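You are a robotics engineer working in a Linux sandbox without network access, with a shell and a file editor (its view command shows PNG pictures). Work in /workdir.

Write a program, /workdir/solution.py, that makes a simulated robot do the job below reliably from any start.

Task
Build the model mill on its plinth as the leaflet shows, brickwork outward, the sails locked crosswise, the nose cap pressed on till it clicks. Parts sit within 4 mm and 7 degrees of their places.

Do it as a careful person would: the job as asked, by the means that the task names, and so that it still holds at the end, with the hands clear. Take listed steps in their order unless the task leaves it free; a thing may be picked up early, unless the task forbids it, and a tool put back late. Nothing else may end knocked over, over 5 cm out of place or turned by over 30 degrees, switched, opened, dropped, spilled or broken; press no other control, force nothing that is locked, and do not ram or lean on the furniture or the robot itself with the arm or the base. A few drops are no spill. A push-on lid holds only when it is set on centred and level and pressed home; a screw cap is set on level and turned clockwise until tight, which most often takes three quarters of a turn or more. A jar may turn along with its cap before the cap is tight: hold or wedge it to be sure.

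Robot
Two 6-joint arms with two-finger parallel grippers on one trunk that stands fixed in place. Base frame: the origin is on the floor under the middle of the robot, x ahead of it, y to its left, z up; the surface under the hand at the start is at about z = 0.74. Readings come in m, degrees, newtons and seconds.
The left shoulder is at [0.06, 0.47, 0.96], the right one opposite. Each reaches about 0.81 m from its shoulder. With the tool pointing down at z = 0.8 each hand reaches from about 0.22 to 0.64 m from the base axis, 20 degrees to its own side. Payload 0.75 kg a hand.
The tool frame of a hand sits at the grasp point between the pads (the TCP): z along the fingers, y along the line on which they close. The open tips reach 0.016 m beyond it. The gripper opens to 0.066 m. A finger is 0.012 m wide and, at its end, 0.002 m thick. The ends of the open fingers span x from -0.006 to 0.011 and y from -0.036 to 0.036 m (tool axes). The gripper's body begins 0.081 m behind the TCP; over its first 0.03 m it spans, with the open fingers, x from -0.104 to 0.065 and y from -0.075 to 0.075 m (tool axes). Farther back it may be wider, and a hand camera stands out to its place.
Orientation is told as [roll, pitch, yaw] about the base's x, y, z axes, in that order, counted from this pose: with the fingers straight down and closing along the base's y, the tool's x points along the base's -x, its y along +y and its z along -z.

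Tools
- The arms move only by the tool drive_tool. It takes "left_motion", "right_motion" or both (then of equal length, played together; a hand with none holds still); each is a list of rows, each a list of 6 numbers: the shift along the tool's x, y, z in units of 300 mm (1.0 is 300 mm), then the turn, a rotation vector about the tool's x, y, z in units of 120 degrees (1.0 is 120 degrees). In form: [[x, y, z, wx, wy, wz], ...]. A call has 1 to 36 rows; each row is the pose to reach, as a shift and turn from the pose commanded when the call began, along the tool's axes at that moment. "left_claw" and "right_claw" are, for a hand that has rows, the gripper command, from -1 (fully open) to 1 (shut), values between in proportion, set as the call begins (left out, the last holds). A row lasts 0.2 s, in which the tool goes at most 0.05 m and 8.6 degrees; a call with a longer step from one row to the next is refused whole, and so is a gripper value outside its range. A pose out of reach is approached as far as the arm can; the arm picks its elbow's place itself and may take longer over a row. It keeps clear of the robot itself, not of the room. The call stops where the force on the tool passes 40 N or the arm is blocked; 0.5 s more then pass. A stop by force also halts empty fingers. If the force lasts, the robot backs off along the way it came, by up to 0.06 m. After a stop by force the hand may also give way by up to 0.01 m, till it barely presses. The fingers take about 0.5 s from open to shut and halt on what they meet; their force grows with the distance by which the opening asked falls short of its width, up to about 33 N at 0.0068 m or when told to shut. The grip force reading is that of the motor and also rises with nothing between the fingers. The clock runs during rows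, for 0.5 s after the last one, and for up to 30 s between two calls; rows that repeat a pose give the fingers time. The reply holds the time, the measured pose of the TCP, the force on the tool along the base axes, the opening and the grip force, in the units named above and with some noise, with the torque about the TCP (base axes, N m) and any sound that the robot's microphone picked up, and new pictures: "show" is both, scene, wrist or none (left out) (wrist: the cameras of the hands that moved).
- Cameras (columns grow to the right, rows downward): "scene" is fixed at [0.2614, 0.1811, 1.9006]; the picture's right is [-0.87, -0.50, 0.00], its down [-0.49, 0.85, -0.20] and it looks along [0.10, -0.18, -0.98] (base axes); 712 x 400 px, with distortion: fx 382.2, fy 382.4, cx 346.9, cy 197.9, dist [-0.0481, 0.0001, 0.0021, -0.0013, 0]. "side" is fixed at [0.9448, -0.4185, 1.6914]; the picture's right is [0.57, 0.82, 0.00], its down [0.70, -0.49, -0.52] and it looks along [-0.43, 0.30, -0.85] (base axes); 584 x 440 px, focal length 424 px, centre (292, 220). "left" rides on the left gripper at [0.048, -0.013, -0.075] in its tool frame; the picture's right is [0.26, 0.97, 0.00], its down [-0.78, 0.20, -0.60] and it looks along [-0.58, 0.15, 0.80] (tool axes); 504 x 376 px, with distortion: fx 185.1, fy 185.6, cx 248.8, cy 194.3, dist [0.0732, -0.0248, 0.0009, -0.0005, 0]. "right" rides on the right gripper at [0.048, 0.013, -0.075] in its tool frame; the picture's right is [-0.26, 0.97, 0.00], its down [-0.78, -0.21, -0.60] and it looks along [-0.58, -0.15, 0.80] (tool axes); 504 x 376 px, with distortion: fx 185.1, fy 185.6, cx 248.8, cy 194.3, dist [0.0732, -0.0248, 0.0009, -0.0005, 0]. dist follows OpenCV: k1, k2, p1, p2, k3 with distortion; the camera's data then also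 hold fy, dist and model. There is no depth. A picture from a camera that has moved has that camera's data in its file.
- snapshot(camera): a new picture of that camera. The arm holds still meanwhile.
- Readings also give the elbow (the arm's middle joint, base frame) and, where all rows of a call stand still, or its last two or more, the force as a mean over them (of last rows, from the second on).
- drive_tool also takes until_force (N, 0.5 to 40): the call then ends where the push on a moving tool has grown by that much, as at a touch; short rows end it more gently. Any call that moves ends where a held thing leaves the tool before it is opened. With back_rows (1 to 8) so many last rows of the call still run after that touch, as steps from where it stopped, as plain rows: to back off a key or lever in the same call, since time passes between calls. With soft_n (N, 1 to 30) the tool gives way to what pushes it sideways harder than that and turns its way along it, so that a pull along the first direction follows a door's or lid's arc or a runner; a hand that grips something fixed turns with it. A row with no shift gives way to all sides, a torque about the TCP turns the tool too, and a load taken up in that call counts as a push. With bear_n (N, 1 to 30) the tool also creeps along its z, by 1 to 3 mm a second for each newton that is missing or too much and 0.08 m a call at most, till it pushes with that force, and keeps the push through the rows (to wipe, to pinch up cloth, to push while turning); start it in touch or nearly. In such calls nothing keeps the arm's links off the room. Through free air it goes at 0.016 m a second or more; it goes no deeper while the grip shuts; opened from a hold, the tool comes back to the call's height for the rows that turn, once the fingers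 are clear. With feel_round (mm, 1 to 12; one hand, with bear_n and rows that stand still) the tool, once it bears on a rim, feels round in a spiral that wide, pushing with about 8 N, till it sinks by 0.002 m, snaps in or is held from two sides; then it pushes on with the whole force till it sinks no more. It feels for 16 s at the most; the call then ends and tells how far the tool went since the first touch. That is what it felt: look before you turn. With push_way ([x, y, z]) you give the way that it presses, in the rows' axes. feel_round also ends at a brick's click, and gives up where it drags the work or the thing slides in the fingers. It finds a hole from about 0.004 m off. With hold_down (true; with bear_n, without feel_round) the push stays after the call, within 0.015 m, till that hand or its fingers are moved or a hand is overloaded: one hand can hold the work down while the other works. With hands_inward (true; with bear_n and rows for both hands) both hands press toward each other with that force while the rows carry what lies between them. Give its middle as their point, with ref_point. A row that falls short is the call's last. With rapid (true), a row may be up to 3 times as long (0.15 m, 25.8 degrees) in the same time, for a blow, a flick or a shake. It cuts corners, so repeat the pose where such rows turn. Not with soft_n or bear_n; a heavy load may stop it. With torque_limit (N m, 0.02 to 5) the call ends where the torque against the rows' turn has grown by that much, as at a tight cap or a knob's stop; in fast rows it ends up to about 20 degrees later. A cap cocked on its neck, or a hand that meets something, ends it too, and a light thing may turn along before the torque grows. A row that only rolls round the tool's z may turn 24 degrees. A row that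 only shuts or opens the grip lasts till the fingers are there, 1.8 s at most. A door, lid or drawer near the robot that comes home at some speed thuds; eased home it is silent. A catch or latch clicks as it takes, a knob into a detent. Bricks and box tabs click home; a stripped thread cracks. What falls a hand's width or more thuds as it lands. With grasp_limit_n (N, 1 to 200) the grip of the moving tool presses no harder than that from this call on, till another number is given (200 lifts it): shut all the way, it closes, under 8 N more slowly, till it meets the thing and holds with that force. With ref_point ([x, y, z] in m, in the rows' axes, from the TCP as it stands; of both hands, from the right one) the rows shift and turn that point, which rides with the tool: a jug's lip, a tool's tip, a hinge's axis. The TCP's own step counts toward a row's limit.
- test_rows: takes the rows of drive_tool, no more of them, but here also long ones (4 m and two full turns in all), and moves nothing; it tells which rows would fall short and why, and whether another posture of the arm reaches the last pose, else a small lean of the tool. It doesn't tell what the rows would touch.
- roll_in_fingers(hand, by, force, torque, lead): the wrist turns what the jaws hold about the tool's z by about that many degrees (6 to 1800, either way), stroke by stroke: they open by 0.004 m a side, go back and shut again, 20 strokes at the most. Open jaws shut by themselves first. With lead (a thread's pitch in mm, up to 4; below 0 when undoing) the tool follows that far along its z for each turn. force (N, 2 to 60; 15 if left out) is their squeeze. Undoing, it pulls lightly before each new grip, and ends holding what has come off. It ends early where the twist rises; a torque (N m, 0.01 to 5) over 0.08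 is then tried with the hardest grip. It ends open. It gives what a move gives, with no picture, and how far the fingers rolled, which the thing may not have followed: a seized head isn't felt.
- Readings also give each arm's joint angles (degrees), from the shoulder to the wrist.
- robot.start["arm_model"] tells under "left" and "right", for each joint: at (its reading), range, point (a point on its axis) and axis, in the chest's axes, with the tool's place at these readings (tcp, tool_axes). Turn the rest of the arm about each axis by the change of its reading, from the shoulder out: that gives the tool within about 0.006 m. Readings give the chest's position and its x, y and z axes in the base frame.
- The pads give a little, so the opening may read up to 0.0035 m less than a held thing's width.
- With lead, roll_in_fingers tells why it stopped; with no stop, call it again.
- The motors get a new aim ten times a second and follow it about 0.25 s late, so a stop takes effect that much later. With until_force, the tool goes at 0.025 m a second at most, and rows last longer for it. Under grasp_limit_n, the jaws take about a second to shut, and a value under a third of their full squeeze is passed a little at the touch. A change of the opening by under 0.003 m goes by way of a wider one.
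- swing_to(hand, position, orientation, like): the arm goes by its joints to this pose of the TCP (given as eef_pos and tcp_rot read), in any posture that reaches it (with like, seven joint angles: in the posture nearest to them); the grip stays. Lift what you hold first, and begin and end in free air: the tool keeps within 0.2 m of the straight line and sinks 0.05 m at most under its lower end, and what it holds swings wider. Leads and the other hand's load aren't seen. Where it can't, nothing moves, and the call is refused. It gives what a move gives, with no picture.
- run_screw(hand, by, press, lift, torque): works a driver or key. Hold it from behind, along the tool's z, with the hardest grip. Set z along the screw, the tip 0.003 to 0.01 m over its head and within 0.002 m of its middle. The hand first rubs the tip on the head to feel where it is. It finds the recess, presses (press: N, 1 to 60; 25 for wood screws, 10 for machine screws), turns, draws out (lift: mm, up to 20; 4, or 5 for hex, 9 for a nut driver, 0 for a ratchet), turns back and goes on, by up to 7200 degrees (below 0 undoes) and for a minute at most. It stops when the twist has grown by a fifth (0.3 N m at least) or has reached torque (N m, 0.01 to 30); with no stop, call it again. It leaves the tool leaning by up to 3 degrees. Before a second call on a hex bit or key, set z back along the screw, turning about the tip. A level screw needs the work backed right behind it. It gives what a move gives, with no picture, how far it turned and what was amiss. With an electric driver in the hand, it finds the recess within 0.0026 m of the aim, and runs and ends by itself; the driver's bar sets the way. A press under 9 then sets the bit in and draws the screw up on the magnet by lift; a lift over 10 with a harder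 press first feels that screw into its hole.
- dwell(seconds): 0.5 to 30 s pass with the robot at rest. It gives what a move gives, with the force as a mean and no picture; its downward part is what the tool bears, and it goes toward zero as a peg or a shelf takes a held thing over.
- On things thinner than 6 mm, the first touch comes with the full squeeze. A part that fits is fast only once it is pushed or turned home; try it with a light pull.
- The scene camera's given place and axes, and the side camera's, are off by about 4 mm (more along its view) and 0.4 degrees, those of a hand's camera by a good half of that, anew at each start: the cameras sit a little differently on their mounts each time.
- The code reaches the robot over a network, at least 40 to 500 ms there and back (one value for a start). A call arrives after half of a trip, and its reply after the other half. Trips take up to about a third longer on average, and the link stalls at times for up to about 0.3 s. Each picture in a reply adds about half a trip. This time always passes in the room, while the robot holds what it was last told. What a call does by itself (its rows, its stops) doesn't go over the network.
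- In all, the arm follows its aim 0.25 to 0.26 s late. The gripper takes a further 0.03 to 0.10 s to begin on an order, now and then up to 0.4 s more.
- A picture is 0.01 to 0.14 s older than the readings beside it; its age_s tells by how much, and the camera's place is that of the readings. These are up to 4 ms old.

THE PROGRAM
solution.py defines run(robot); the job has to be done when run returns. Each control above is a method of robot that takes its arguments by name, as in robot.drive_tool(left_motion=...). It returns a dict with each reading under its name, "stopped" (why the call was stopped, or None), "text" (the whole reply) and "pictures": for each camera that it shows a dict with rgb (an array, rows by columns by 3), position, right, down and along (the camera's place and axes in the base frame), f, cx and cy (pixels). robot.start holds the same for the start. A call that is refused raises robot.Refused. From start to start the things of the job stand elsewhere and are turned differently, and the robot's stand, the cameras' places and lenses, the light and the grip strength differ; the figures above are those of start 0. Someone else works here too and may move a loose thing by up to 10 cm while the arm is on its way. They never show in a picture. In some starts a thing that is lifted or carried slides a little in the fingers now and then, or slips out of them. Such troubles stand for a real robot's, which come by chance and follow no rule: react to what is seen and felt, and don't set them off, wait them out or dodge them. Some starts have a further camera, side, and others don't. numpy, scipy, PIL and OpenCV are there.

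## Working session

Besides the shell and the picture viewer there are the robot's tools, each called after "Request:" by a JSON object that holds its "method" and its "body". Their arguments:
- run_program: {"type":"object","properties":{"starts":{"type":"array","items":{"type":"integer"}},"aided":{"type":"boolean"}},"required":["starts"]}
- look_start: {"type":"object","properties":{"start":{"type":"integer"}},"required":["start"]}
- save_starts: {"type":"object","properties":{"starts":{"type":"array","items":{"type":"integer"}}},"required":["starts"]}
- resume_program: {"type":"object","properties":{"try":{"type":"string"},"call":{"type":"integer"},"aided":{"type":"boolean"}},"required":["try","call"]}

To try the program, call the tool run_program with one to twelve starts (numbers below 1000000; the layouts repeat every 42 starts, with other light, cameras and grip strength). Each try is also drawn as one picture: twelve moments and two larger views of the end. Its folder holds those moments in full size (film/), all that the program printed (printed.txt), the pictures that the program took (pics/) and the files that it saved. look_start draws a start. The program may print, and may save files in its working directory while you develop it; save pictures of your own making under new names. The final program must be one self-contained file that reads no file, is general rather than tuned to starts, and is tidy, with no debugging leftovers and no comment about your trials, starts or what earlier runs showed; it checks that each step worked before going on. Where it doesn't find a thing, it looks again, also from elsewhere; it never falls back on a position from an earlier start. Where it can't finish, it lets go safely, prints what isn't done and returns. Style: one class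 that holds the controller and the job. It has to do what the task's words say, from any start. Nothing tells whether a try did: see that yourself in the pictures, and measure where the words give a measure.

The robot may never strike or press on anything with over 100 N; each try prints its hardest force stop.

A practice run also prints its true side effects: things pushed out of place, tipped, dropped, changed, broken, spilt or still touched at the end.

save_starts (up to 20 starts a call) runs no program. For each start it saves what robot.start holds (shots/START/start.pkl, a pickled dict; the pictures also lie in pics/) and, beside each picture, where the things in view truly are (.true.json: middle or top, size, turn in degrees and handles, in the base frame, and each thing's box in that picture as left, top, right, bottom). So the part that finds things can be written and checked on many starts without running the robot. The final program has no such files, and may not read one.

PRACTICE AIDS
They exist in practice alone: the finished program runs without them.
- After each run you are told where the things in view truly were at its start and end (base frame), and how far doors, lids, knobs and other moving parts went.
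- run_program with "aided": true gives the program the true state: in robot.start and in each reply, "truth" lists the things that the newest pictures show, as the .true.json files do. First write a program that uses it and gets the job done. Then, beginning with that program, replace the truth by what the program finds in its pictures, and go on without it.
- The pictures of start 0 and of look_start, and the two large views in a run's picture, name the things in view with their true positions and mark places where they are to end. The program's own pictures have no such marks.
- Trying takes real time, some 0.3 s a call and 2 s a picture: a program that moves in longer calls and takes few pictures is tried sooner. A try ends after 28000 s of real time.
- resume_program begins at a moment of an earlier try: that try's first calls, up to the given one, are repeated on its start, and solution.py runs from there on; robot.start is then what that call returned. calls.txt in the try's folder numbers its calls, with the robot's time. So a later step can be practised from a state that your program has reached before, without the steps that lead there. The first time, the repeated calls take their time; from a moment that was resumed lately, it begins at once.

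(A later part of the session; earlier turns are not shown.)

```bash
cd /workdir; cat src/e_estimate.py
```

```text
# ---------------------------------------------------------------- the controller and the job

SURE, DOUBTFUL = 0.5, 0.3  # shares of a thing's edges that a picture has to bear out
HOVER = 15 * MM  # how far before its first gate a part is brought
SLACKS = spread(0.05, 0.05), spread(2, 5), spread(6, 15)  # how far a thing may have strayed since it was last seen
SLIDING = np.array([1, 0.15, 1, 0.2, 1, 0.2])  # how freely a held thing shifts along, and turns about, the tool's axes


class Trouble(Exception):
    """A step did not work."""


class MillBuilder:
    """Keeps one joint estimate of the arms, cameras and parts, and builds the mill step by step."""

    def __init__(self, robot):
        self.robot = robot
        self.random = np.random.default_rng(0)
        self.unknowns, self.covariance = [], np.zeros((0, 0))
        self.fingers = [fixture(*finger_outline(side)) for side in (1, -1)]
        self.cameras = [self.new_camera(name, camera_pose(picture), spread(8, 0.5))
                        for name, picture in robot.start["pictures"].items() if name not in ("left", "right")]
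        self.arms = [self.new_arm("left", 1), self.new_arm("right", -1)]
        self.steps = [Record(name=name, model=model, base=base, seat=seat, holders=holders)
                      for name, model, base, seat, holders in kit()]
        self.mat, self.plinth = self.new_thing("mat", mat_model()), self.new_thing("plinth", plinth_model())
        self.leaflet, self.jaws = self.new_thing("leaflet", leaflet_model()), self.new_thing("jaws", jaws_model())
        self.parts = [self.new_thing(step.name, step.model, step.holders) for step in self.steps]
        for step, thing in zip(self.steps, self.parts):
            thing.moves_left = 3 * (step.base != "plinth" and len(step.holders) < 4)
        self.built = {"plinth": self.plinth}
        self.room = []
        self.note(robot.start)

    # ------------------------------------------------------------ the estimate

    def unknown(self, value, deviations, **more):
        """Adds six numbers to the estimate: a vector, or the twist of a pose."""
        count = len(self.covariance)
        self.covariance = np.pad(self.covariance, (0, 6))
        self.covariance[count:, count:] = np.diag(np.square(deviations))
        self.unknowns.append(Record(value=value, rows=slice(count, count + 6), **more))
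        return self.unknowns[-1]

    def new_camera(self, name, frame, deviations, holder=None):
        return self.unknown(frame, deviations, name=name, holder=holder, mat_colour=np.array([84.0, 90.0, 92.0]))

    def new_thing(self, name, model, holders=()):
        return self.unknown(np.eye(4), spread(0, 0), name=name, model=model, holders=holders, holder=None,
                            known=False, doubts=0, false_spots=[])

    def new_arm(self, name, side):
        shoulder = np.array([0.06, 0.47 * side, 0.96])
        arm = Record(name=name, side=side, shoulder=shoulder, joints=np.zeros(6), bias=np.zeros(6), load=None, width=0.0, lost_aim=True, way_back=None,
                   commanded=self.read_pose(name, self.robot.start), home=np.array([-25 * side, -35, 130, 0, 75, 0]) * DEG,
                   base=self.unknown(pose(shoulder), spread(np.array([10, 10, 6]), 0.6)),
                   offsets=self.unknown(np.zeros(6), np.array([0.7, 0.6, 0.8, 2, 1.5, 3.5]) * DEG),
                   flex=self.unknown(np.zeros(6), np.array([0, 0.1, 0.15, 0.5, 0.5, 0]) * DEG),
                   play=self.unknown(np.zeros(6), PLAY))
        arm.lens = inverse(arm.commanded) @ camera_pose(self.robot.start["pictures"][name])
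        arm.camera = self.new_camera(name, arm.lens, spread(np.array([1.4, 1.4, 2.8]), 0.3), arm)
        return arm

    @staticmethod
    def read_pose(name, reply):
        turn = Rotation.from_euler("xyz", reply[f"{name}_tcp_rot"], degrees=True).as_matrix()
        return pose(reply[f"{name}_eef_pos"], turn @ POINTING_DOWN)

    def note(self, reply):
        for arm in self.arms:
            arm.gap = reply[f"{arm.name}_finger_gap"]
            self.note_pose(arm, self.read_pose(arm.name, reply))

    def note_pose(self, arm, reading):
        """Takes a new reading; the play in the joints changes the more, the farther they have turned."""
        joints = joints_for(arm.shoulder, reading)
        keep = 0.98 * np.exp(-np.abs(joints - arm.joints).max() / (10 * DEG))
        arm.reading, arm.joints, arm.torques = reading, joints, weight_torques(joint_frames(arm.shoulder, joints))
        arm.play.value = arm.play.value * keep
        self.covariance[arm.play.rows] *= keep
        self.covariance[:, arm.play.rows] *= keep
        self.loosen(arm.play, PLAY * np.sqrt(1 - keep ** 2))
        self.loosen(arm.offsets, np.array([0.02, 0.02, 0.03, 0.06, 0.06, 0.08]) * DEG * (1 - keep))
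        self.loosen(arm.base, spread(0.2, 0.01) * (1 - keep))
        self.update_tool(arm)

    def update_tool(self, arm):
        arm.error = arm.offsets.value + arm.flex.value * arm.torques
        frames = joint_frames(0, arm.joints + arm.error)
        arm.tool = nudged(arm.base.value @ frames[-1], arm.play.value)
        arm.rates = np.zeros((6, len(self.covariance)))
        arm.rates[:, arm.offsets.rows] = tool_rates(frames)
        arm.rates[:, arm.flex.rows] = tool_rates(frames) * arm.torques
        arm.rates[:, arm.base.rows] = adjoint(inverse(frames[-1]))
        arm.rates[:, arm.play.rows] = np.eye(6)

    @staticmethod
    def where(item):
        return item.holder.tool @ item.value if item.holder else item.value

    def middle(self, thing):
        return carry(self.where(thing), thing.model.centre)

    def rates(self, item):
        """The item's twist in the room for a change of each estimated number."""
        rates = adjoint(inverse(item.value)) @ item.holder.rates if item.holder else np.zeros((6, len(self.covariance)))
        rates[:, item.rows] += np.eye(6)
        return rates

    def loosen(self, item, deviations):
        """Admits that the item may have changed by so much."""
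        self.covariance[item.rows, item.rows] += np.diag(np.square(deviations))

    @staticmethod
    def straying(thing, slack):
        """The covariance of a thing's twist if it strays about its middle, or slides in the fingers."""
        about = inverse(thing.value) @ pose(PINCH) if thing.holder else pose(thing.model.centre)
        factor = adjoint(about) * slack * (SLIDING if thing.holder else 1)
        return factor @ factor.T

    def unsettle(self, thing, slack):
        self.covariance[thing.rows, thing.rows] += self.straying(thing, slack)

    def redefine(self, thing, value, rates):
        thing.value = value
        self.covariance[thing.rows] = rates @ self.covariance
        self.covariance[:, thing.rows] = self.covariance @ rates.T

    def put(self, thing, frame, deviations):
        """Starts the estimate of a thing afresh."""
        thing.holder, thing.known, thing.doubts = None, True, 0
        self.redefine(thing, frame, 0 * self.rates(thing))
        self.unsettle(thing, deviations)

    def hand_to(self, thing, arm):
        """From now on the thing goes with that hand, or with none."""
        frame, rates = self.where(thing), self.rates(thing)
        if arm:
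            frame = inverse(arm.tool) @ frame
            rates -= adjoint(inverse(frame)) @ arm.rates
            arm.load = thing
        if thing.holder:
            thing.holder.load = None
        thing.holder = arm
        self.redefine(thing, frame, rates)

    def things(self):
        return [thing for thing in (self.plinth, self.mat, self.leaflet, *self.parts) if thing.known]

    def other(self, arm):
        return self.arms[arm is self.arms[0]]

    # ------------------------------------------------------------ looking

    def snapshot(self, camera):
        picture = self.robot.snapshot(camera=camera.name)["pictures"][camera.name]
        if camera.holder:
            self.note_pose(camera.holder, camera_pose(picture) @ inverse(camera.holder.lens))
        view = view_of(picture, camera.mat_colour)
        view.camera, view.pose, view.scores = camera, self.where(camera), {}
        view.reading = camera.holder and camera.holder.reading
        back = inverse(view.pose)
        view.fingers = [(finger, back @ arm.tool @ pose(Y * side * arm.gap / 2))
                        for arm in self.arms for finger, side in zip(self.fingers, (1, -1))]
        balls = np.vstack([self.arm_balls(arm, arm.joints, arm.gap) for arm in self.arms if arm is not camera.holder])
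        view.arms = np.c_[carry(back, balls[:, :3]), balls[:, 3] - 4 * MM][balls[:, 3] > 30 * MM]
        if self.mat.known:
            spots = carry(back @ self.mat.value, np.c_[self.random.uniform(-MAT_HALF, MAT_HALF, (300, 2)), np.zeros(300)])
            spots = spots[in_sight(view, spots, self.blockers(view, self.mat))]
            if len(spots) > 40:
                view.mat_colour = camera.mat_colour = np.median(look_up(view, view.rgb, project(view, spots)), 0)
        return view

    def blockers(self, view, but):
        back = inverse(view.pose)
        return [(thing.model, back @ self.where(thing)) for thing in self.things() if thing is not but]

    def sight(self, view, frame, thing):
        """The view, the pose in its camera's axes, and the things that may stand in the way."""
        frame, blockers = inverse(view.pose) @ frame, self.blockers(view, thing)
        centre = carry(frame, thing.model.centre)
        others = np.array([carry(at, other.centre) for other, at in blockers]).reshape(-1, 3)
        aside = np.linalg.norm(others - np.outer(np.clip(others @ centre / (centre @ centre), 0, 1), centre), axis=1)
        return view, frame, [pair for pair, gap in zip(blockers, aside) if gap < pair[0].radius + 1.3 * thing.model.radius]

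    def track(self, view, thing, slacks=SLACKS[:1], needed=SURE):
        """Corrects the estimate by what the picture shows of one thing, if it bears the thing out."""
        sight = self.sight(view, self.where(thing), thing)
        rates = self.rates(thing) - adjoint(inverse(sight[1])) @ self.rates(view.camera)
        best = None
        for slack in slacks:
            expected = rates @ self.covariance @ rates.T + self.straying(thing, slack)
            fit = align(thing.model, [sight], expected, self.random)
            if not best or fit.score > best.score + 0.1:
                best = Record(**vars(fit), slack=slack, expected=expected)
            if best.score > SURE + 0.25 or best.length < 50:
                break
        if best.score > needed:
            self.unsettle(thing, best.slack * (thing is not self.mat))
            prior = np.linalg.inv(best.expected)
            gain = self.covariance @ rates.T @ prior
            change = gain @ twist_between(np.eye(4), best.move)
            self.covariance -= gain @ (best.expected - np.linalg.inv(prior + best.information)) @ gain.T
            self.covariance = (self.covariance + self.covariance.T) / 2
            for item in self.unknowns:
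                item.value = (nudged if item.value.ndim == 2 else np.add)(item.value, change[item.rows])
            for arm in self.arms:
                self.update_tool(arm)
            view.pose = self.where(view.camera)
        return best

    def look(self, camera, *focus):
        return self.study(self.snapshot(camera), *focus)

    def study(self, view, *focus, most=6):
        """Tracks the things in focus, and the largest of the others."""
        def prominence(thing):
            corners = carry(inverse(view.pose) @ self.where(thing), thing.model.skin)
            return thing.model.radius * view.focal[0] * np.mean(in_picture(view, project(view, corners)) / np.linalg.norm(corners, axis=1))

        sizes = {thing: prominence(thing) for thing in self.things() if thing not in (self.leaflet, *focus) and not thing.holder}
        others = sorted((thing for thing in sizes if sizes[thing] > 3), key=lambda thing: -sizes[thing] * (1 + 9 * (thing is self.plinth)))[:most]
        for thing in others + list(focus):
            fit = self.track(view, thing, SLACKS if thing in focus else SLACKS[:1])
            if fit.score > SURE:
                thing.doubts = 0
            elif fit.score < DOUBTFUL and fit.length > 50:
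                thing.doubts += 1
            if fit.length > 30:
                view.scores[thing] = fit.score
        return view

    def study_again(self, views, *focus):
        """Goes over earlier pictures with what has become known since."""
        for view in views:
            arm = view.camera.holder
            if arm:
                reading = arm.reading
                self.note_pose(arm, view.reading)
            view.pose = self.where(view.camera)
            self.study(view, *focus, most=0 if focus else 9)
            if arm:
                self.note_pose(arm, reading)

    def calibrate_camera(self, arm):
        """Finds how the camera sits on the hand from the open fingers in its picture."""
        view = self.snapshot(arm.camera)
        view.fingers = []
        self.put(self.jaws, np.eye(4), spread(0, 0))
        self.jaws.holder = arm
        self.unsettle(self.jaws, spread(0.15, 0.5) / SLIDING)
        return self.track(view, self.jaws, needed=DOUBTFUL).score > DOUBTFUL
```

```bash
cd /workdir; cat src/f_motion.py
```

```text
    # ------------------------------------------------------------ moving

    @staticmethod
    def postures(arm, tools):
        """The joint readings at which the tool truly has these poses."""
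        return joints_for(0, inverse(arm.base.value) @ tools @ nudged(np.eye(4), -arm.play.value)) - arm.error

    @staticmethod
    def arm_balls(arm, joints, gap, load=np.zeros((0, 4))):
        frames = [arm.base.value @ frame for frame in joint_frames(0, joints + arm.error)]
        joined = np.stack([frames[k][..., :3, 3] for k in (0, 2, 3)], -2)
        centres = LIMBS[:, :3] @ joined
        limbs = np.concatenate([centres, np.broadcast_to(LIMBS[:, 3:], centres.shape[:-1] + (1,))], -1)
        return np.concatenate([hand_at(frames[-1], gap, load), limbs], -2)

    @staticmethod
    def load_balls(arm):
        skin = carry(arm.load.value, arm.load.model.skin) if arm.load else np.zeros((0, 3))
        return np.c_[skin, np.full(len(skin), 2 * MM)]

    def clearance(self, balls, ignoring=(), enough=15 * MM, furniture=True):
        """For each set of balls, the room left to the things and the furniture."""
        flat = balls.reshape(-1, 4)
        gaps = np.full(len(flat), enough)
        low, high = (flat[:, :3] - flat[:, 3:]).min(0), (flat[:, :3] + flat[:, 3:]).max(0)
        for model, frame in self.room * furniture + [(thing.model, self.where(thing)) for thing in self.things() if thing not in ignoring]:
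            centre = carry(frame, model.centre)
            if np.linalg.norm(centre - np.clip(centre, low, high)) < model.radius + enough:
                gaps = np.minimum(gaps, gaps_to(model, frame, flat, enough))
        return gaps.reshape(balls.shape[:-1]).min(-1)

    def arm_clearance(self, arm, postures, enough=15 * MM):
        """The room that the arm has in these postures, with what it holds and with the other arm where it is."""
        other = self.other(arm)
        balls = self.arm_balls(arm, postures, arm.gap, self.load_balls(arm))
        return np.minimum(self.clearance(balls, [arm.load], enough), least_gap(balls, self.arm_balls(other, other.joints, other.gap)))

    def send(self, arm, aims, **options):
        """Plays commanded poses as rows; gives the last reply."""
        poses = [arm.commanded]
        for aim in aims:
            start, (distance, angle) = poses[-1], apart(poses[-1], aim)
            count = int(max(distance / 0.048, angle / (8.3 * DEG))) + 1
            poses += [nudged(start, twist_between(start, aim) * (k + 1) / count) for k in range(count)]
        poses = poses[1:]
        while poses:
            rows = [twist_between(arm.commanded, aim) / spread(300, 120) for aim in poses[:36]]
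            rows = list(itertools.takewhile(lambda row: np.abs(row).max() < 1, rows))
            reply = self.robot.drive_tool(**{f"{arm.name}_motion": np.array(rows).tolist()}, **options)
            arm.commanded, poses = poses[len(rows) - 1], poses[len(rows):]
            self.note(reply)
            if reply["stopped"]:
                arm.commanded, arm.lost_aim = arm.reading, True
            self.check_hold(arm)
            if reply["stopped"]:
                raise Trouble(f"the {arm.name} arm was stopped: {reply['stopped']}")
        return reply

    def check_hold(self, arm):
        thing = arm.load
        if thing and arm.gap < EMPTY_GAP:
            self.hand_to(thing, None)
            thing.known = False
            raise Trouble(f"the {thing.name} left the {arm.name} hand")

    @staticmethod
    def aim_for(arm, posture, way=0, force=np.zeros(3)):
        """The pose to command for a posture: it makes up for the droop, leads each joint by its friction
        the way it is to turn, and adds what presses the tool with the given force."""
        frames = joint_frames(arm.shoulder, posture)
        torques = weight_torques(frames)
        friction = np.array([0.25, 0.22 + 0.077 * abs(torques[1]), 0.48, 0.15, 0.15, 0.3]) * DEG
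        pressing = GIVE * (force @ frames[-1][:3, :3] @ tool_rates(frames)[:3])
        aim = posture - DROOP * torques + friction * way + pressing + arm.bias
        return joint_frames(arm.shoulder, np.minimum(aim, FARTHEST_AIM))[-1]

    def follow(self, arm, postures, **options):
        """Goes through the postures and comes to rest in the last."""
        if not np.isfinite(postures).all():
            raise Trouble(f"the {arm.name} arm does not reach that far")
        ways = np.clip(np.diff(postures, axis=0, prepend=[arm.joints]) / (0.04 * DEG), -1, 1)
        aims = [self.aim_for(arm, posture, way) for posture, way in zip(postures, ways)]
        return self.send(arm, aims + [aims[-1], self.aim_for(arm, postures[-1])], **options)

    def glide(self, arm, goal, step=15 * MM, **options):
        """Moves the tool in a straight line."""
        (distance, angle), twist = apart(arm.tool, goal), twist_between(arm.tool, goal)
        count = int(max(distance / step, angle / (5 * DEG))) + 1
        return self.follow(arm, self.postures(arm, np.array([nudged(arm.tool, twist * (k + 1) / count) for k in range(count)])), **options)

    def settle(self, arm, goal, within, lenient=np.zeros(3)):
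        """Brings the tool to a pose through free air, learning by how much each joint misses its aim.
        A miss counts less along the lenient direction."""
        for _ in range(4):
            miss = carry(goal, PINCH) - carry(arm.tool, PINCH)
            if np.linalg.norm(miss - 0.7 * lenient * (miss @ lenient)) < within and apart(arm.tool, goal)[1] < within / 0.05:
                break
            self.glide(arm, goal)
            arm.bias = np.clip(arm.bias + 0.2 * (self.postures(arm, goal) - arm.joints), -DEG, DEG)

    def regain_aim(self, arm):
        """Rows count from the commanded pose, which a stop leaves unsure; a swing to the spot sets it anew."""
        aim = self.aim_for(arm, arm.joints)
        turn = Rotation.from_matrix(aim[:3, :3] @ POINTING_DOWN).as_euler("xyz", degrees=True)
        try:
            self.note(self.robot.swing_to(hand=arm.name, position=aim[:3, 3].tolist(), orientation=turn.tolist()))
            arm.commanded, arm.lost_aim = aim, False
        except self.robot.Refused:
            arm.lost_aim = True

    def set_gap(self, arm, gap):
        self.send(arm, [arm.commanded], **{f"{arm.name}_claw": float(np.clip(1 - 2 * gap / WIDEST, -1, 1))})

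    @staticmethod
    def path_through(corners, step, turn):
        """Postures along straight lines between postures, so close that the tool shifts and turns by no more than given."""
        path = []
        for start, end in zip(corners, corners[1:]):
            tools = joint_frames(0, np.linspace(start, end, 5))[-1]
            count = int(4 * np.max([np.divide(apart(a, b), (step, turn)) for a, b in zip(tools, tools[1:])])) + 1
            path += list(np.linspace(start, end, max(count, int(np.abs(end - start).max() / (2 * turn)) + 1) + 1)[1:])

    def detours(self, arm, paths):
        """Ways to prolong one of the paths: raising the arm, drawing the hand back, then whatever chance offers."""
        def raised(posture, degrees):
            return posture - np.eye(6)[1] * degrees * DEG

        def drawn(posture, shift):
            return joints_for(0, joint_frames(0, posture)[-1] @ pose(shift))

        yield from ((paths[0], raised(paths[0][0], degrees)) for degrees in (4, 12))
        yield paths[0], drawn(paths[0][0], -Z * 45 * MM)
        yield paths[-1], raised(paths[-1][-1], 15)
        while True:
            path = paths[self.random.integers(len(paths))]
            yield path, np.r_[arm.home[:3], path[-1][3:]]
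            yield path, drawn(path[-1], self.random.normal(-15 * Z, 30) * MM)
            yield path, raised(path[-1], 5) + self.random.normal(0, [6, 6, 12, 12, 15, 25]) * DEG

    def route(self, arm, goal):
        """Corners of a free path to a posture, or None; near its ends it may be as close to things as they are."""
        ends = np.array([arm.joints, goal])
        places, rooms = joint_frames(0, ends)[-1][:, :3, 3], self.arm_clearance(arm, ends)

        def is_free(*corners):
            path = self.path_through(corners, 8 * MM, 4 * DEG)
            ramps = rooms + 0.15 * np.linalg.norm(joint_frames(0, path)[-1][:, None, :3, 3] - places, axis=2)
            return (self.arm_clearance(arm, path) > np.minimum(ramps.min(1), 14 * MM) - 2 * MM).all()

        if is_free(*ends):
            return list(ends)
        trees = [[[end]] for end in ends]
        growths = [self.detours(arm, tree) for tree in trees]
        for side in (0, 1) * 80:
            path, via = next(growths[side])
            via = np.clip(via, LOWEST, HIGHEST)
            if np.isfinite(via).all() and is_free(path[-1], via):
                trees[side].append(path + [via])
                for mate in trees[1 - side][-3:]:
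                    if is_free(via, mate[-1]):
                        return (path + [via] + mate[::-1])[::1 - 2 * side]
        return None

    def travel(self, arm, goal, may_ask=True):
        """Goes to a posture on a free path; the other arm may be asked to make way."""
        other = self.other(arm)
        if not np.isfinite(goal).all():
            raise Trouble(f"the {arm.name} arm does not reach that far")
        room = least_gap(self.arm_balls(arm, goal, arm.gap), self.arm_balls(other, other.joints, other.gap))
        corners = room > 0 and self.route(arm, goal)
        if not corners and may_ask and not other.load:
            self.go_home(other)
            corners = self.route(arm, goal)
        if not corners:
            raise Trouble(f"the {arm.name} arm has no free way")
        self.take_route(arm, corners)

    def take_route(self, arm, corners):
        path = np.vstack([arm.joints, self.path_through(corners, 28 * MM if arm.load else 38 * MM, 7 * DEG)])
        self.follow(arm, np.vstack([path[:2].mean(0), path[1:-1], 0.3 * path[-2] + 0.7 * path[-1], path[-1]]))
        arm.bias = arm.bias * 0.6
        if arm.load:
            self.unsettle(arm.load, spread(0.6, 1.5))
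        if arm.lost_aim and self.arm_clearance(arm, arm.joints) > 10 * MM:
            self.regain_aim(arm)

    def go_home(self, arm):
        if np.abs(arm.joints - arm.home)[:3].max() > 5 * DEG:
            self.travel(arm, np.r_[arm.home[:5], np.clip(arm.joints[5], -1.5, 1.5)], may_ask=False)

    def face(self, arm, point, distances, dislike, clear_of=None):
        """Points the hand's camera at a point; `dislike` prices the directions from there to the camera."""
        slopes, bearings, rolls, distances = (grid.ravel()[:, None] for grid in np.meshgrid(
            np.arange(5, 90, 16) * DEG, np.arange(0, 360, 20) * DEG, np.arange(0, 360, 45) * DEG, distances))
        level = np.cos(bearings) * X + np.sin(bearings) * Y
        back, across = np.cos(slopes) * level + np.sin(slopes) * Z, np.cross(Z, level)
        tools = frames_of(point + back * distances, across * np.cos(rolls) + np.cross(back, across) * np.sin(rolls), -back)
        tools = shifted(tools, tools[:, :3, 0] * (0.25 * distances - 25 * MM))
        postures, eyes = self.postures(arm, tools), (tools @ arm.camera.value)[:, :3, 3]
        costs = posture_cost(postures) + np.abs(postures - arm.joints) @ EFFORT + dislike(unit(eyes - point)) + 15 * distances[:, 0]
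        order = np.argsort(costs)[:np.isfinite(costs).sum()]
        for batch in np.array_split(order, len(order) // 60 + 1)[:12] if len(order) else ():
            fine = self.arm_clearance(arm, postures[batch]) > 12 * MM
            if clear_of is not None:
                fine &= least_gap(self.arm_balls(arm, postures[batch], arm.gap), clear_of) > 20 * MM
            for k in batch[fine][:8]:
                near = [point + unit(eyes[k] - point) * 25 * MM]
                hidden = any(hides(thing.model, thing.value, eyes[k], np.array(near))[0] for thing in self.things() if not thing.holder)
                corners = not hidden and self.route(arm, postures[k])
                if corners:
                    self.take_route(arm, corners)
                    return True
        return False
```

```bash
cd /workdir; cat src/g_search.py src/h_plan.py
```

```text
    # ------------------------------------------------------------ finding things

    def find_mat(self):
        """Finds the green plinth and the mat that it stands on; the mat's pose then anchors the estimate."""
        spots = level_grid((0.2, 0.85), (-0.45, 0.45), 5 * MM) + Z * (TABLE_HEIGHT + MAT_THICKNESS)
        for camera in (self.cameras + [arm.camera for arm in self.arms]) * 2:
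            view = self.snapshot(camera)
            green = look_up(view, tint_of(view, ("green",)), project(view, carry(inverse(view.pose), spots + PLINTH_ON_MAT[:3, 3])))
            guess = pose(spots.reshape(-1, 3)[np.argmax(cv2.blur(np.float32(green), (30, 30)))]) @ PLINTH_ON_MAT
            fit = align(self.plinth.model, [self.sight(view, guess, self.plinth)], np.diag(spread(np.array([6, 6, 1]), np.array([0.1, 0.1, 2])) ** 2), self.random)
            if fit.score > DOUBTFUL:
                guess = guess @ fit.move @ inverse(PLINTH_ON_MAT)
                fit = align(self.mat.model, [self.sight(view, guess, self.mat)], np.diag(spread(np.array([3, 3, 1]), np.array([0.1, 0.1, 1])) ** 2), self.random)
                self.put(self.mat, guess @ fit.move, spread(0, 0))
                self.put(self.plinth, self.mat.value @ PLINTH_ON_MAT, spread(np.array([0.6, 0.6, 0.3]), np.array([0.1, 0.1, 0.4])))
                self.room = [(shape(SURROUNDINGS, pitch=500), self.mat.value), (shape(ROBOT_STAND, pitch=500), np.eye(4))]
                self.track(view, self.mat, needed=DOUBTFUL)
                return
        raise Trouble("the plinth was not found")

    def guesses(self, view, thing, frames, shifts, tolerance):
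        """For each pose, its best shift and how well the picture bears that out; the best come first."""
        back, blockers, tint, found = inverse(view.pose), self.sight(view, frames[0], thing)[2], tint_of(view, thing.model.colours), []
        for frame in frames:
            edges = visible_edges(view, thing.model, back @ frame, blockers, 110)
            pixels = project(view, np.float32(carry(back @ frame, edges.points) + (shifts @ back[:3, :3].T)[:, None]))
            scores = edge_support(view, edges, pixels, tolerance, tint) @ edges.weight / (edges.weight.sum() + 4)
            found.append((scores.max(), shifted(frame, shifts[scores.argmax()])))
        return sorted(found, key=lambda guess: -guess[0])

    def find_leaflet(self, views):
        """Places the leaflet's easel, which the arms have to keep clear of; unseen, it is taken to be close by."""
        frames = [self.mat.value @ place(240, 0, -11, yaw) for yaw in range(-18, 19, 3)]
        shifts = level_grid((-0.07, 0.09), (-0.18, 0.18), 7 * MM).reshape(-1, 3)
        best = DOUBTFUL, self.mat.value @ place(190, 0, -11)
        for _, guess in [guess for view in views for guess in self.guesses(view, self.leaflet, frames, shifts, 3)[:2]]:
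            fit = align(self.leaflet.model, [self.sight(view, guess, self.leaflet) for view in views], np.diag(spread(4, 1) ** 2), self.random)
            best = max(best, (fit.score, guess @ fit.move), key=lambda choice: choice[0])
        self.put(self.leaflet, best[1], spread(0, 0))

    def ground(self, points, but, ceiling=np.inf):
        """The height of the table, or of what is on it, at the places of the points."""
        heights = np.full(len(points), self.mat.value[2, 3] - MAT_THICKNESS)
        for thing in self.things():
            if thing not in (but, self.leaflet) and not thing.holder:
                near = np.linalg.norm((points - self.middle(thing))[:, :2], axis=1) < thing.model.radius
                if near.any():
                    heights[near] = np.maximum(heights[near], top_of(thing.model, thing.value, points[near], ceiling))
        return heights

    def come_to_rest(self, thing, frame):
        """The pose that the thing would sink and tip into."""
        model = thing.model
        ceiling = carry(frame, model.corners)[:, 2].max()
        for most in (0.3, 0.3, 0.2, 0.1, 0.03):
            points, balance = carry(frame, np.vstack([model.corners, model.skin])), carry(frame, model.balance)
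            slopes = level_grid((-most, most), (-most, most), most / 4).reshape(-1, 3)
            lifts = (self.ground(points, thing, ceiling) - points[:, 2] - slopes @ (points - balance).T).max(1)
            best = np.argmin(lifts + 0.2 * MM * np.linalg.norm(slopes, axis=1))
            frame = pose(balance + Z * lifts[best], np.cross(slopes[best], Z)) @ shifted(frame, -balance)
        return frame

    def ways_to_lie(self, thing, spot, reach):
        """Poses that the thing may have within reach of a spot."""
        model = thing.model
        count = max(24 // sum(like[2, 2] > 0 for like in model.likenesses), 1)
        around = spot + level_grid(*[span(2 * model.radius + reach)] * 2, 4 * MM).reshape(-1, 3)
        heights = self.ground(around[np.linalg.norm(around - spot, axis=1) < model.radius + reach / 2], thing)
        uneven, frames = np.ptp(heights) > 2 * MM, []
        for rest in model.rests:
            for turn in spins(24)[:count if abs(rest[2, 2]) > 0.99 else 24, :3, :3] @ rest:
                frame = pose(spot - turn @ model.centre, turn)
                kept = [shifted(frame, Z * (np.median(heights) - carry(frame, model.corners)[:, 2].min()))]
                for shift in np.array([0 * X, X, -X, Y, -Y]) * 0.6 * reach if uneven else ():
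                    new = self.come_to_rest(thing, shifted(frame, shift))
                    if all(np.abs(carry(new - old, model.corners)[:, 2]).max() > 5 * MM for old in kept):
                        kept.append(new)
                frames += kept
        return frames, uneven

    def unexplained(self, view, thing):
        """The pixels that show none of the other known things."""
        free = np.ones(view.rgb.shape[:2], np.uint8)
        bare = 1 if thing.model.colours[0] == "white" else 2  # the mat's label counts as bare mat unless the thing is white too
        for other, frame in view.fingers + self.blockers(view, thing):
            for solid in other.solids[bare if other is self.mat.model else 0:]:
                corners = carry(frame, solid)
                if corners[:, 2].min() > 0:
                    cv2.fillConvexPoly(free, cv2.convexHull(np.int32(project(view, corners))), 0)
        return cv2.erode(free, np.ones((3, 3), np.uint8), iterations=2 if view.camera.holder else 1)

    def likely_spots(self, thing, views, count):
        """Places on the table where the pictures show the thing's colour among edges, and no known thing."""
        model, pitch = thing.model, 5 * MM
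        spots = carry(self.mat.value, level_grid(*TABLE_AREA, pitch))
        heights = self.ground(spots.reshape(-1, 3), thing).reshape(spots.shape[:2])
        spots[..., 2] = cv2.medianBlur(np.float32(heights), 5) + (model.high - model.low).min() / 2
        total, weights = 0, 0.05
        for view in views:
            points = carry(inverse(view.pose), spots)
            pixels, scale = project(view, points), view.focal[0] / np.linalg.norm(points, axis=2)
            seen = in_sight(Record(**{**vars(view), "fingers": []}), points.reshape(-1, 3), []).reshape(scale.shape)
            steep = np.maximum(unit(view.pose[:3, 3] - spots)[..., 2], 0) ** 2
            free = self.unexplained(view, thing)
            weight = seen * look_up(view, free, pixels) * np.minimum(scale * MM, 1) * steep
            distances = np.array([cv2.distanceTransform(layer | 1 - free, cv2.DIST_L2, 3) for layer in edge_distances(view)])
            busy = np.mean(look_up(view, distances, pixels, slice(None)) < 0.8 * scale * min(model.radius, 30 * MM) + 1, 0)
            total = total + weight * busy ** 3 * look_up(view, tint_of(view, model.colours[:1]), pixels) / 255
            weights = weights + weight
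        likelihood = cv2.GaussianBlur(np.float32(total / weights), (0, 0), 0.3 * model.radius / pitch, borderType=cv2.BORDER_CONSTANT)
        room = self.clearance(np.insert(spots.reshape(-1, 1, 3), 3, 0, 2), [thing, self.mat], furniture=False)
        likelihood[room.reshape(scale.shape) < 0.5 * min(model.radius, 24 * MM)] *= 0.5
        likelihood[(np.abs(carry(inverse(self.leaflet.value), spots) - 0.2 * X) < 0.21).all(2)] = 0
        for spot in thing.false_spots:
            likelihood[np.linalg.norm(spots - spot, axis=2) < 25 * MM] *= 0.2
        self.likelihood = likelihood.copy()  # DEV
        for _ in range(count):
            best = np.unravel_index(likelihood.argmax(), likelihood.shape)
            if likelihood[best] > 0.02:
                yield spots[best]
            likelihood[np.linalg.norm(spots - spots[best], axis=2) < max(model.radius, 30 * MM)] = 0

    def judge(self, thing, guess, deviations, views):
        """Refines a guess in the pictures that show it best; gives its score and pose."""
        model = thing.model
        sights = [self.sight(view, guess, thing) for view in self.best_views(thing, carry(guess, model.centre), views)]
        factor = adjoint(pose(model.centre, guess[:3, :3].T)) * deviations
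        fit = align(model, sights, factor @ factor.T, self.random)
        frame = guess @ fit.move
        paint = paint_match(model, [self.sight(view, frame, thing) for view in views if model.patches])
        for other in self.things():
            if other is not thing:
                inside = depth_outside(model.planes, carry(inverse(frame) @ self.where(other), other.model.skin)) < -3.5 * MM
                if inside.sum() > 2 or np.linalg.norm(carry(frame, model.centre) - self.middle(other)) < 9 * MM:
                    return 0, frame
        return fit.score * (0.3 + 0.7 * paint) * fit.length / (fit.length + 10), frame

    def best_views(self, thing, centre, views):
        def worth(view):
            points = carry(inverse(view.pose), centre + box(1, 1, (0, 0.5)) * thing.model.radius)
            return np.mean(in_sight(view, points, self.sight(view, pose(centre), thing)[2])) ** 2 * view.focal[0] / np.linalg.norm(points[0])

        worths = np.array([worth(view) for view in views])
        return [views[k] for k in np.argsort(-worths)[:3] if worths[k] > 0.3 * worths.max()]

    def identify(self, thing, spot, views):
        """The best of the ways in which the thing may lie at about that spot: its score and pose."""
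        model, best = thing.model, (0, None)
        reach = max(0.4 * model.radius, 13 * MM)
        frames, uneven = self.ways_to_lie(thing, spot, reach)
        deviations = spread(3, np.array([5, 5, 6])) if uneven else spread(np.array([3, 3, 1.5]), np.array([2.5, 2.5, 6]))
        masks = {view: self.unexplained(view, thing) for view in self.best_views(thing, spot, views)}
        for view in list(masks)[:1]:
            tolerance = max(2.5, 0.14 * model.radius * view.focal[0] / np.linalg.norm(spot - view.pose[:3, 3]))
            guesses = self.guesses(view, thing, frames, level_grid((-reach, reach), (-reach, reach), reach / 5).reshape(-1, 3), tolerance)
            tried = []
            for score, guess in guesses:
                if score > max(0.2, 0.7 * guesses[0][0]) and len(tried) < 8:
                    if all(np.trace(np.swapaxes(old @ model.likenesses, 1, 2)[:, :3, :3] @ guess[:3, :3], 0, 1, 2).max() < 2.86 for old in tried):
                        tried.append(guess)
                        score, frame = self.judge(thing, guess, deviations, views)
                        new = max(look_up(seen, mask, project(seen, carry(inverse(seen.pose) @ frame, model.skin))).mean()
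                                  for seen, mask in masks.items())
                        best = max(best, (score * min(new / 0.6, 1), frame), key=lambda choice: choice[0])
        return best

    def find(self, thing, views, needed, anywhere):
        """Looks for a part in the pictures: in its holders, then all over the table."""
        choices = [self.judge(thing, self.mat.value @ holder, spread(1.5, 1.5), views) for holder in thing.holders]
        choices = [(score + 0.1, frame) for score, frame in choices if score > DOUBTFUL] + [(0, None)]
        for spot in self.likely_spots(thing, views, 5) if anywhere and max(score for score, _ in choices) < SURE + 0.1 else ():
            choices.append(self.identify(thing, spot, views))
            if choices[-1][0] > SURE + 0.2:
                break
        score, frame = max(choices, key=lambda choice: choice[0])
        thing.score = score  # DEV
        if score > needed:
            self.put(thing, frame, spread(2, min(0.1 / thing.model.radius, 5)))

    def find_missing(self, views):
        """Looks for the large parts first; they then help to place the pictures in which the rest is sought."""
        for thing in sorted(self.parts, key=lambda thing: (len(thing.holders) < 4, -thing.model.radius)):
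            if not thing.known and thing.model.radius > 30 * MM:
                self.find(thing, views, SURE + 0.1, anywhere=len(thing.holders) < 4)
        self.study_again(views)
        for thing in sorted(self.parts, key=lambda thing: -thing.model.radius):
            if not thing.known:
                self.find(thing, views, SURE - 0.1, anywhere=True)

    def look_over(self, spots, distance):
        """Pictures of places on the table from above, each by the hand on that side."""
        views = []
        for spot in spots:
            arm = self.arms[int(spot[1] < self.mat.value[1, 3] / 2)]
            if np.linalg.norm((self.other(arm).tool[:3, 3] - spot)[:2]) < 0.25:
                self.go_home(self.other(arm))
            if self.face(arm, spot, [distance, distance + 0.04], lambda ways: 5 * (1 - ways[:, 2])):
                views.append(self.look(arm.camera))
        return views

    def survey(self):
        for arm in self.arms:
            self.regain_aim(arm)
            self.calibrate_camera(arm)
            self.go_home(arm)
        self.find_mat()
        self.find_leaflet([self.look(camera) for camera in self.cameras])
        views = [self.look(camera) for camera in self.cameras]
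        for arm in self.arms:
            for way in ((0, 0.3, 1), (-1, -0.3, 0.7), (0.2, 1, 0.6), (-0.6, 0.6, 1)):
                way = unit(np.multiply(way, (1, arm.side, 1)))
                if self.face(arm, self.plinth.value[:3, 3], [0.11, 0.14], lambda ways: 6 * (1 - ways @ way)):
                    self.look(arm.camera)
            views += self.look_over(carry(self.mat.value, np.array([(x, y * arm.side, 0) for x, y in SURVEY]) * MM), 0.17)
            self.go_home(arm)
            self.calibrate_camera(arm)
        self.views = views  # DEV
        self.find_missing(views)

    def search(self, thing):
        """Looks for a lost part: at likely spots, then all over the table, from where it last was outward."""
        for arm in self.arms:
            self.go_home(arm)
            if not arm.load:
                self.set_gap(arm, WIDEST)
        last = np.r_[self.middle(thing)[:2], self.mat.value[2, 3]]
        views = [self.look(camera) for camera in self.cameras]
        everywhere = carry(self.mat.value, np.array([(x, y * side, 0) for x, y in SURVEY for side in (1, -1)]) * MM)
        for spots in [*self.likely_spots(thing, views, 3), last], everywhere:
            for spot in sorted(spots, key=lambda spot: np.linalg.norm(spot - last)):
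                views += self.look_over([spot], 0.15)
                self.find(thing, views, SURE + 0.05, anywhere=True)
                if thing.known:
                    return
        self.find(thing, views, SURE - 0.15, anywhere=True)
        if not thing.known:
            raise Trouble(f"the {thing.name} was not found")
    # ------------------------------------------------------------ planning

    def seat(self, step):
        if step.base in self.built:
            return self.where(self.built[step.base]) @ step.seat
        return self.seat(next(base for base in self.steps if base.name == step.base)) @ step.seat

    def way_out(self, thing):
        """The shift that frees a part from where it lies, or from a seat in which it sits amiss."""
        for step in self.steps:
            if step.model is thing.model and step.base in self.built:
                x, y, z = carry(inverse(self.seat(step)), self.middle(thing)) - thing.model.centre
                if np.hypot(x, y) < 6 * MM and -5 * MM < z < thing.model.gates[0]:
                    return self.seat(step)[:3, 2] * (thing.model.gates[0] + HOVER - z)
        return Z * LIFT

    def reach_costs(self, arm, thing, tools, widths, way):
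        """The cost of having the hand on the thing at these poses, with room to back off and to shift the given way."""
        postures = self.postures(arm, np.array([tools, tools @ pose(-Z * STANDOFF), shifted(tools, way / 2), shifted(tools, way)]))
        costs = posture_cost(postures).max(0) + 0.4 * (1 + tools[..., 2, 2]) + 0.2 * np.abs(postures[0, ..., 3])
        fine = np.isfinite(costs) & (np.ptp(postures, axis=0).max(-1) < 50 * DEG)
        costs[~fine] = np.inf
        if fine.any():
            balls = self.arm_balls(arm, postures[:, fine], opening(np.broadcast_to(widths, fine.shape)[fine]))
            costs[fine] += crowding(self.clearance(balls[..., None, :], [thing], 24 * MM), balls).max(0)
        return costs

    def seating_costs(self, arm, step, thing, tools, widths):
        seat = self.seat(step)
        return self.reach_costs(arm, thing, seat @ thing.model.likenesses[:, None] @ tools, widths, seat[:3, 2] * (thing.model.gates[0] + HOVER))

    def costs_to_go(self, step, thing, changes, parking=False):
        """For each arm and grasp, the cost of seating the thing with at most so many changes of grasp."""
        model, grasps = thing.model, grasps_of(thing.model)
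        costs = np.array([self.seating_costs(arm, step, thing, grasps.tools, grasps.widths).min(0) for arm in self.arms])
        costs += grasps.costs
        if changes and grasps.passing is None:
            grasps.passing = np.array([passing_costs(model, *grasp).min(0) for grasp in zip(grasps.tools, grasps.widths)])
            grasps.down, grasps.up = (next(laying_costs(model, grasps.tools, grasps.widths, down)) for down in (True, False))
        for _ in range(changes):
            by_laying = (grasps.down.min(1) + (grasps.up.min(1) + costs.min(0)).min(1, keepdims=True)).min(0)
            costs = np.minimum(np.minimum(costs, by_laying), (grasps.passing + costs[::-1, None]).min(2))
        return np.array([by_laying] * 2) if parking else costs

    def cheapest_pick(self, things, to_go):
        """The best way to take up one of the like things: cost, thing, arm and grasp (tool's pose, width, slant)."""
        likenesses, grasps = things[0].model.likenesses, grasps_of(things[0].model)
        best = np.inf, None, None, None
        for (how, extras), thing, (arm, more) in itertools.product(zip(MAKESHIFTS, grasps.extras), things, zip(self.arms, to_go)):
            costs = extras + grasps.costs + more
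            worth = costs < best[0]
            if worth.any():
                tools, widths = makeshift(likenesses[:, None] @ grasps.tools, grasps.widths, *how)[:, worth], grasps.widths[worth]
                costs = costs[worth] + self.reach_costs(arm, thing, self.where(thing) @ tools, widths, self.way_out(thing))
                index = np.unravel_index(costs.argmin(), costs.shape)
                if costs[index] < best[0]:
                    best = costs[index], thing, arm, (tools[index], widths[index[1]], how[0])
        return best

    def choose_pick(self, step, things, parking=False):
        best = (np.inf,) if parking else self.cheapest_pick(things, self.costs_to_go(step, things[0], 0))
        if best[0] > PASSING + 2:
            best = self.cheapest_pick(things, self.costs_to_go(step, things[0], 3, parking))
        if best[1] is None:
            raise Trouble(f"no grasp was found for the {step.name}")
        self.plan_cost = best[0], 0  # DEV
        return best[1:]

    @contextlib.contextmanager
    def with_mill_before(self, step, without=()):
        """Plans as if the mill stood as it will when the step's turn comes, and the given things were gone."""
        room, gone = self.room, [thing for thing in without if thing.known]
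        self.room = room + [(earlier.model, self.seat(earlier)) for earlier in self.steps[:self.steps.index(step)]]
        for thing in gone:
            thing.known = False
        try:
            yield
        finally:
            self.room = room
            for thing in gone:
                thing.known = True

    def gets_hemmed_in(self, step, thing):
        """Whether the growing mill will make it hard to take the thing from where it lies."""
        earlier = self.parts[:self.steps.index(step)]
        with self.with_mill_before(step, earlier):
            later = self.cheapest_pick([thing], (0, 0))[0]
        with self.with_mill_before(self.steps[0], earlier):
            return later > 6 and later > self.cheapest_pick([thing], (0, 0))[0] + 4

    def free_spots(self, thing):
        """Places on the mat with room for the thing, the nearer ones first."""
        reach = MAT_HALF - thing.model.radius - 15 * MM
        spots = carry(self.mat.value, level_grid(*zip(-reach, reach), 15 * MM).reshape(-1, 3))
        patch = level_grid(*[span(2 * thing.model.radius + 20 * MM)] * 2, 8 * MM).reshape(-1, 3) + Z * 6 * MM
        patch = patch[np.linalg.norm(patch, axis=1) < thing.model.radius + 12 * MM]
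        spots = spots[self.clearance(np.insert(spots[:, None] + patch, 3, 0, 2), [thing]) > 5 * MM]
        chosen = []
        for spot in spots[np.argsort(np.linalg.norm(spots[:, :2] - [0.3, 0], axis=1))]:
            if all(np.linalg.norm(spot - other) > 50 * MM for other in chosen):
                chosen.append(spot)
        return np.reshape(chosen[:20], (-1, 3))

    def cheapest_change(self, thing, costs, leaving, taking, way):
        """The best of the poses at which one grasp leaves the thing and one of those priced in `costs` takes it:
        cost, pose, and the new grasp."""
        giver, grasps, best = thing.holder, grasps_of(thing.model), (np.inf, None, None)
        giving = self.reach_costs(giver, thing, leaving @ inverse(thing.value), giver.width, way)
        leaving, taking, giving = leaving[giving < 6], taking[giving < 6], giving[giving < 6]
        for index in zip(*np.unravel_index(np.argsort(costs, None)[:30 * bool(len(giving))], costs.shape)):
            if costs[index] + giving.min() + 1.5 < best[0]:
                tool, width = thing.model.likenesses[index[1]] @ grasps.tools[index[2]], grasps.widths[index[2]]
                both = costs[index] + giving + self.reach_costs(self.arms[index[0]], thing, taking @ tool, width, way)
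                if both.min() < best[0]:
                    best = both.min(), leaving[both.argmin()], (tool, width, 0)
        return best

    def choose_change(self, step, thing, parking=False):
        """How to get a better grasp on a held thing: the cost, its pose for the change, and the other hand's
        grasp on it there, or None if it is to be laid down."""
        model, grasps, giver = thing.model, grasps_of(thing.model), thing.holder
        held, to_go = inverse(thing.value), self.costs_to_go(step, thing, 2)[:, None]
        passing, best = passing_costs(model, held, giver.width) + to_go, (np.inf, None, None)
        passing[self.arms.index(giver)] = np.inf
        if np.isfinite(passing.min()) and not parking:
            frames = centred_at(model, carry(self.mat.value, MEETING_PLACES), Rotation.random(400, 0).as_matrix())
            best = self.cheapest_change(thing, passing, frames, frames, 0 * Z)
        downs, ups = laying_costs(model, held[None], giver.width, True)
        laying = [down.min() + up + grasps.costs + to_go for down, up in zip(downs, grasps.up)]
        for k in np.argsort([costs.min() for costs in laying]):
            if laying[k].min() < best[0]:
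                likeness, spots, rest = downs[k].argmin(), self.free_spots(thing), model.rests[k]
                flat, tilted = (rest @ tilt @ model.likenesses[likeness, :3, :3]
                                for tilt in (np.eye(3), turn_onto(ups[k, likeness, 0], rest[2])))
                hand = (hand_at(shifted(held, -model.centre), opening(giver.width)) @ np.r_[tilted[2], -1]).min()
                low, high = (-((model.corners - model.centre) @ turn[2]).min() for turn in (flat, tilted))
                high = np.clip(MM - hand, high, high + LET_FALL + 2 * MM)
                leaving = centred_at(model, spots + Z * high, spins(24)[:, :3, :3] @ tilted)
                taking = centred_at(model, spots + Z * (low + 2 * MM), spins(24)[:, :3, :3] @ flat)
                cost, frame, _ = self.cheapest_change(thing, laying[k], leaving, taking, Z * LIFT)
                best = min(best, (cost, frame, None), key=lambda choice: choice[0])
        return best
```

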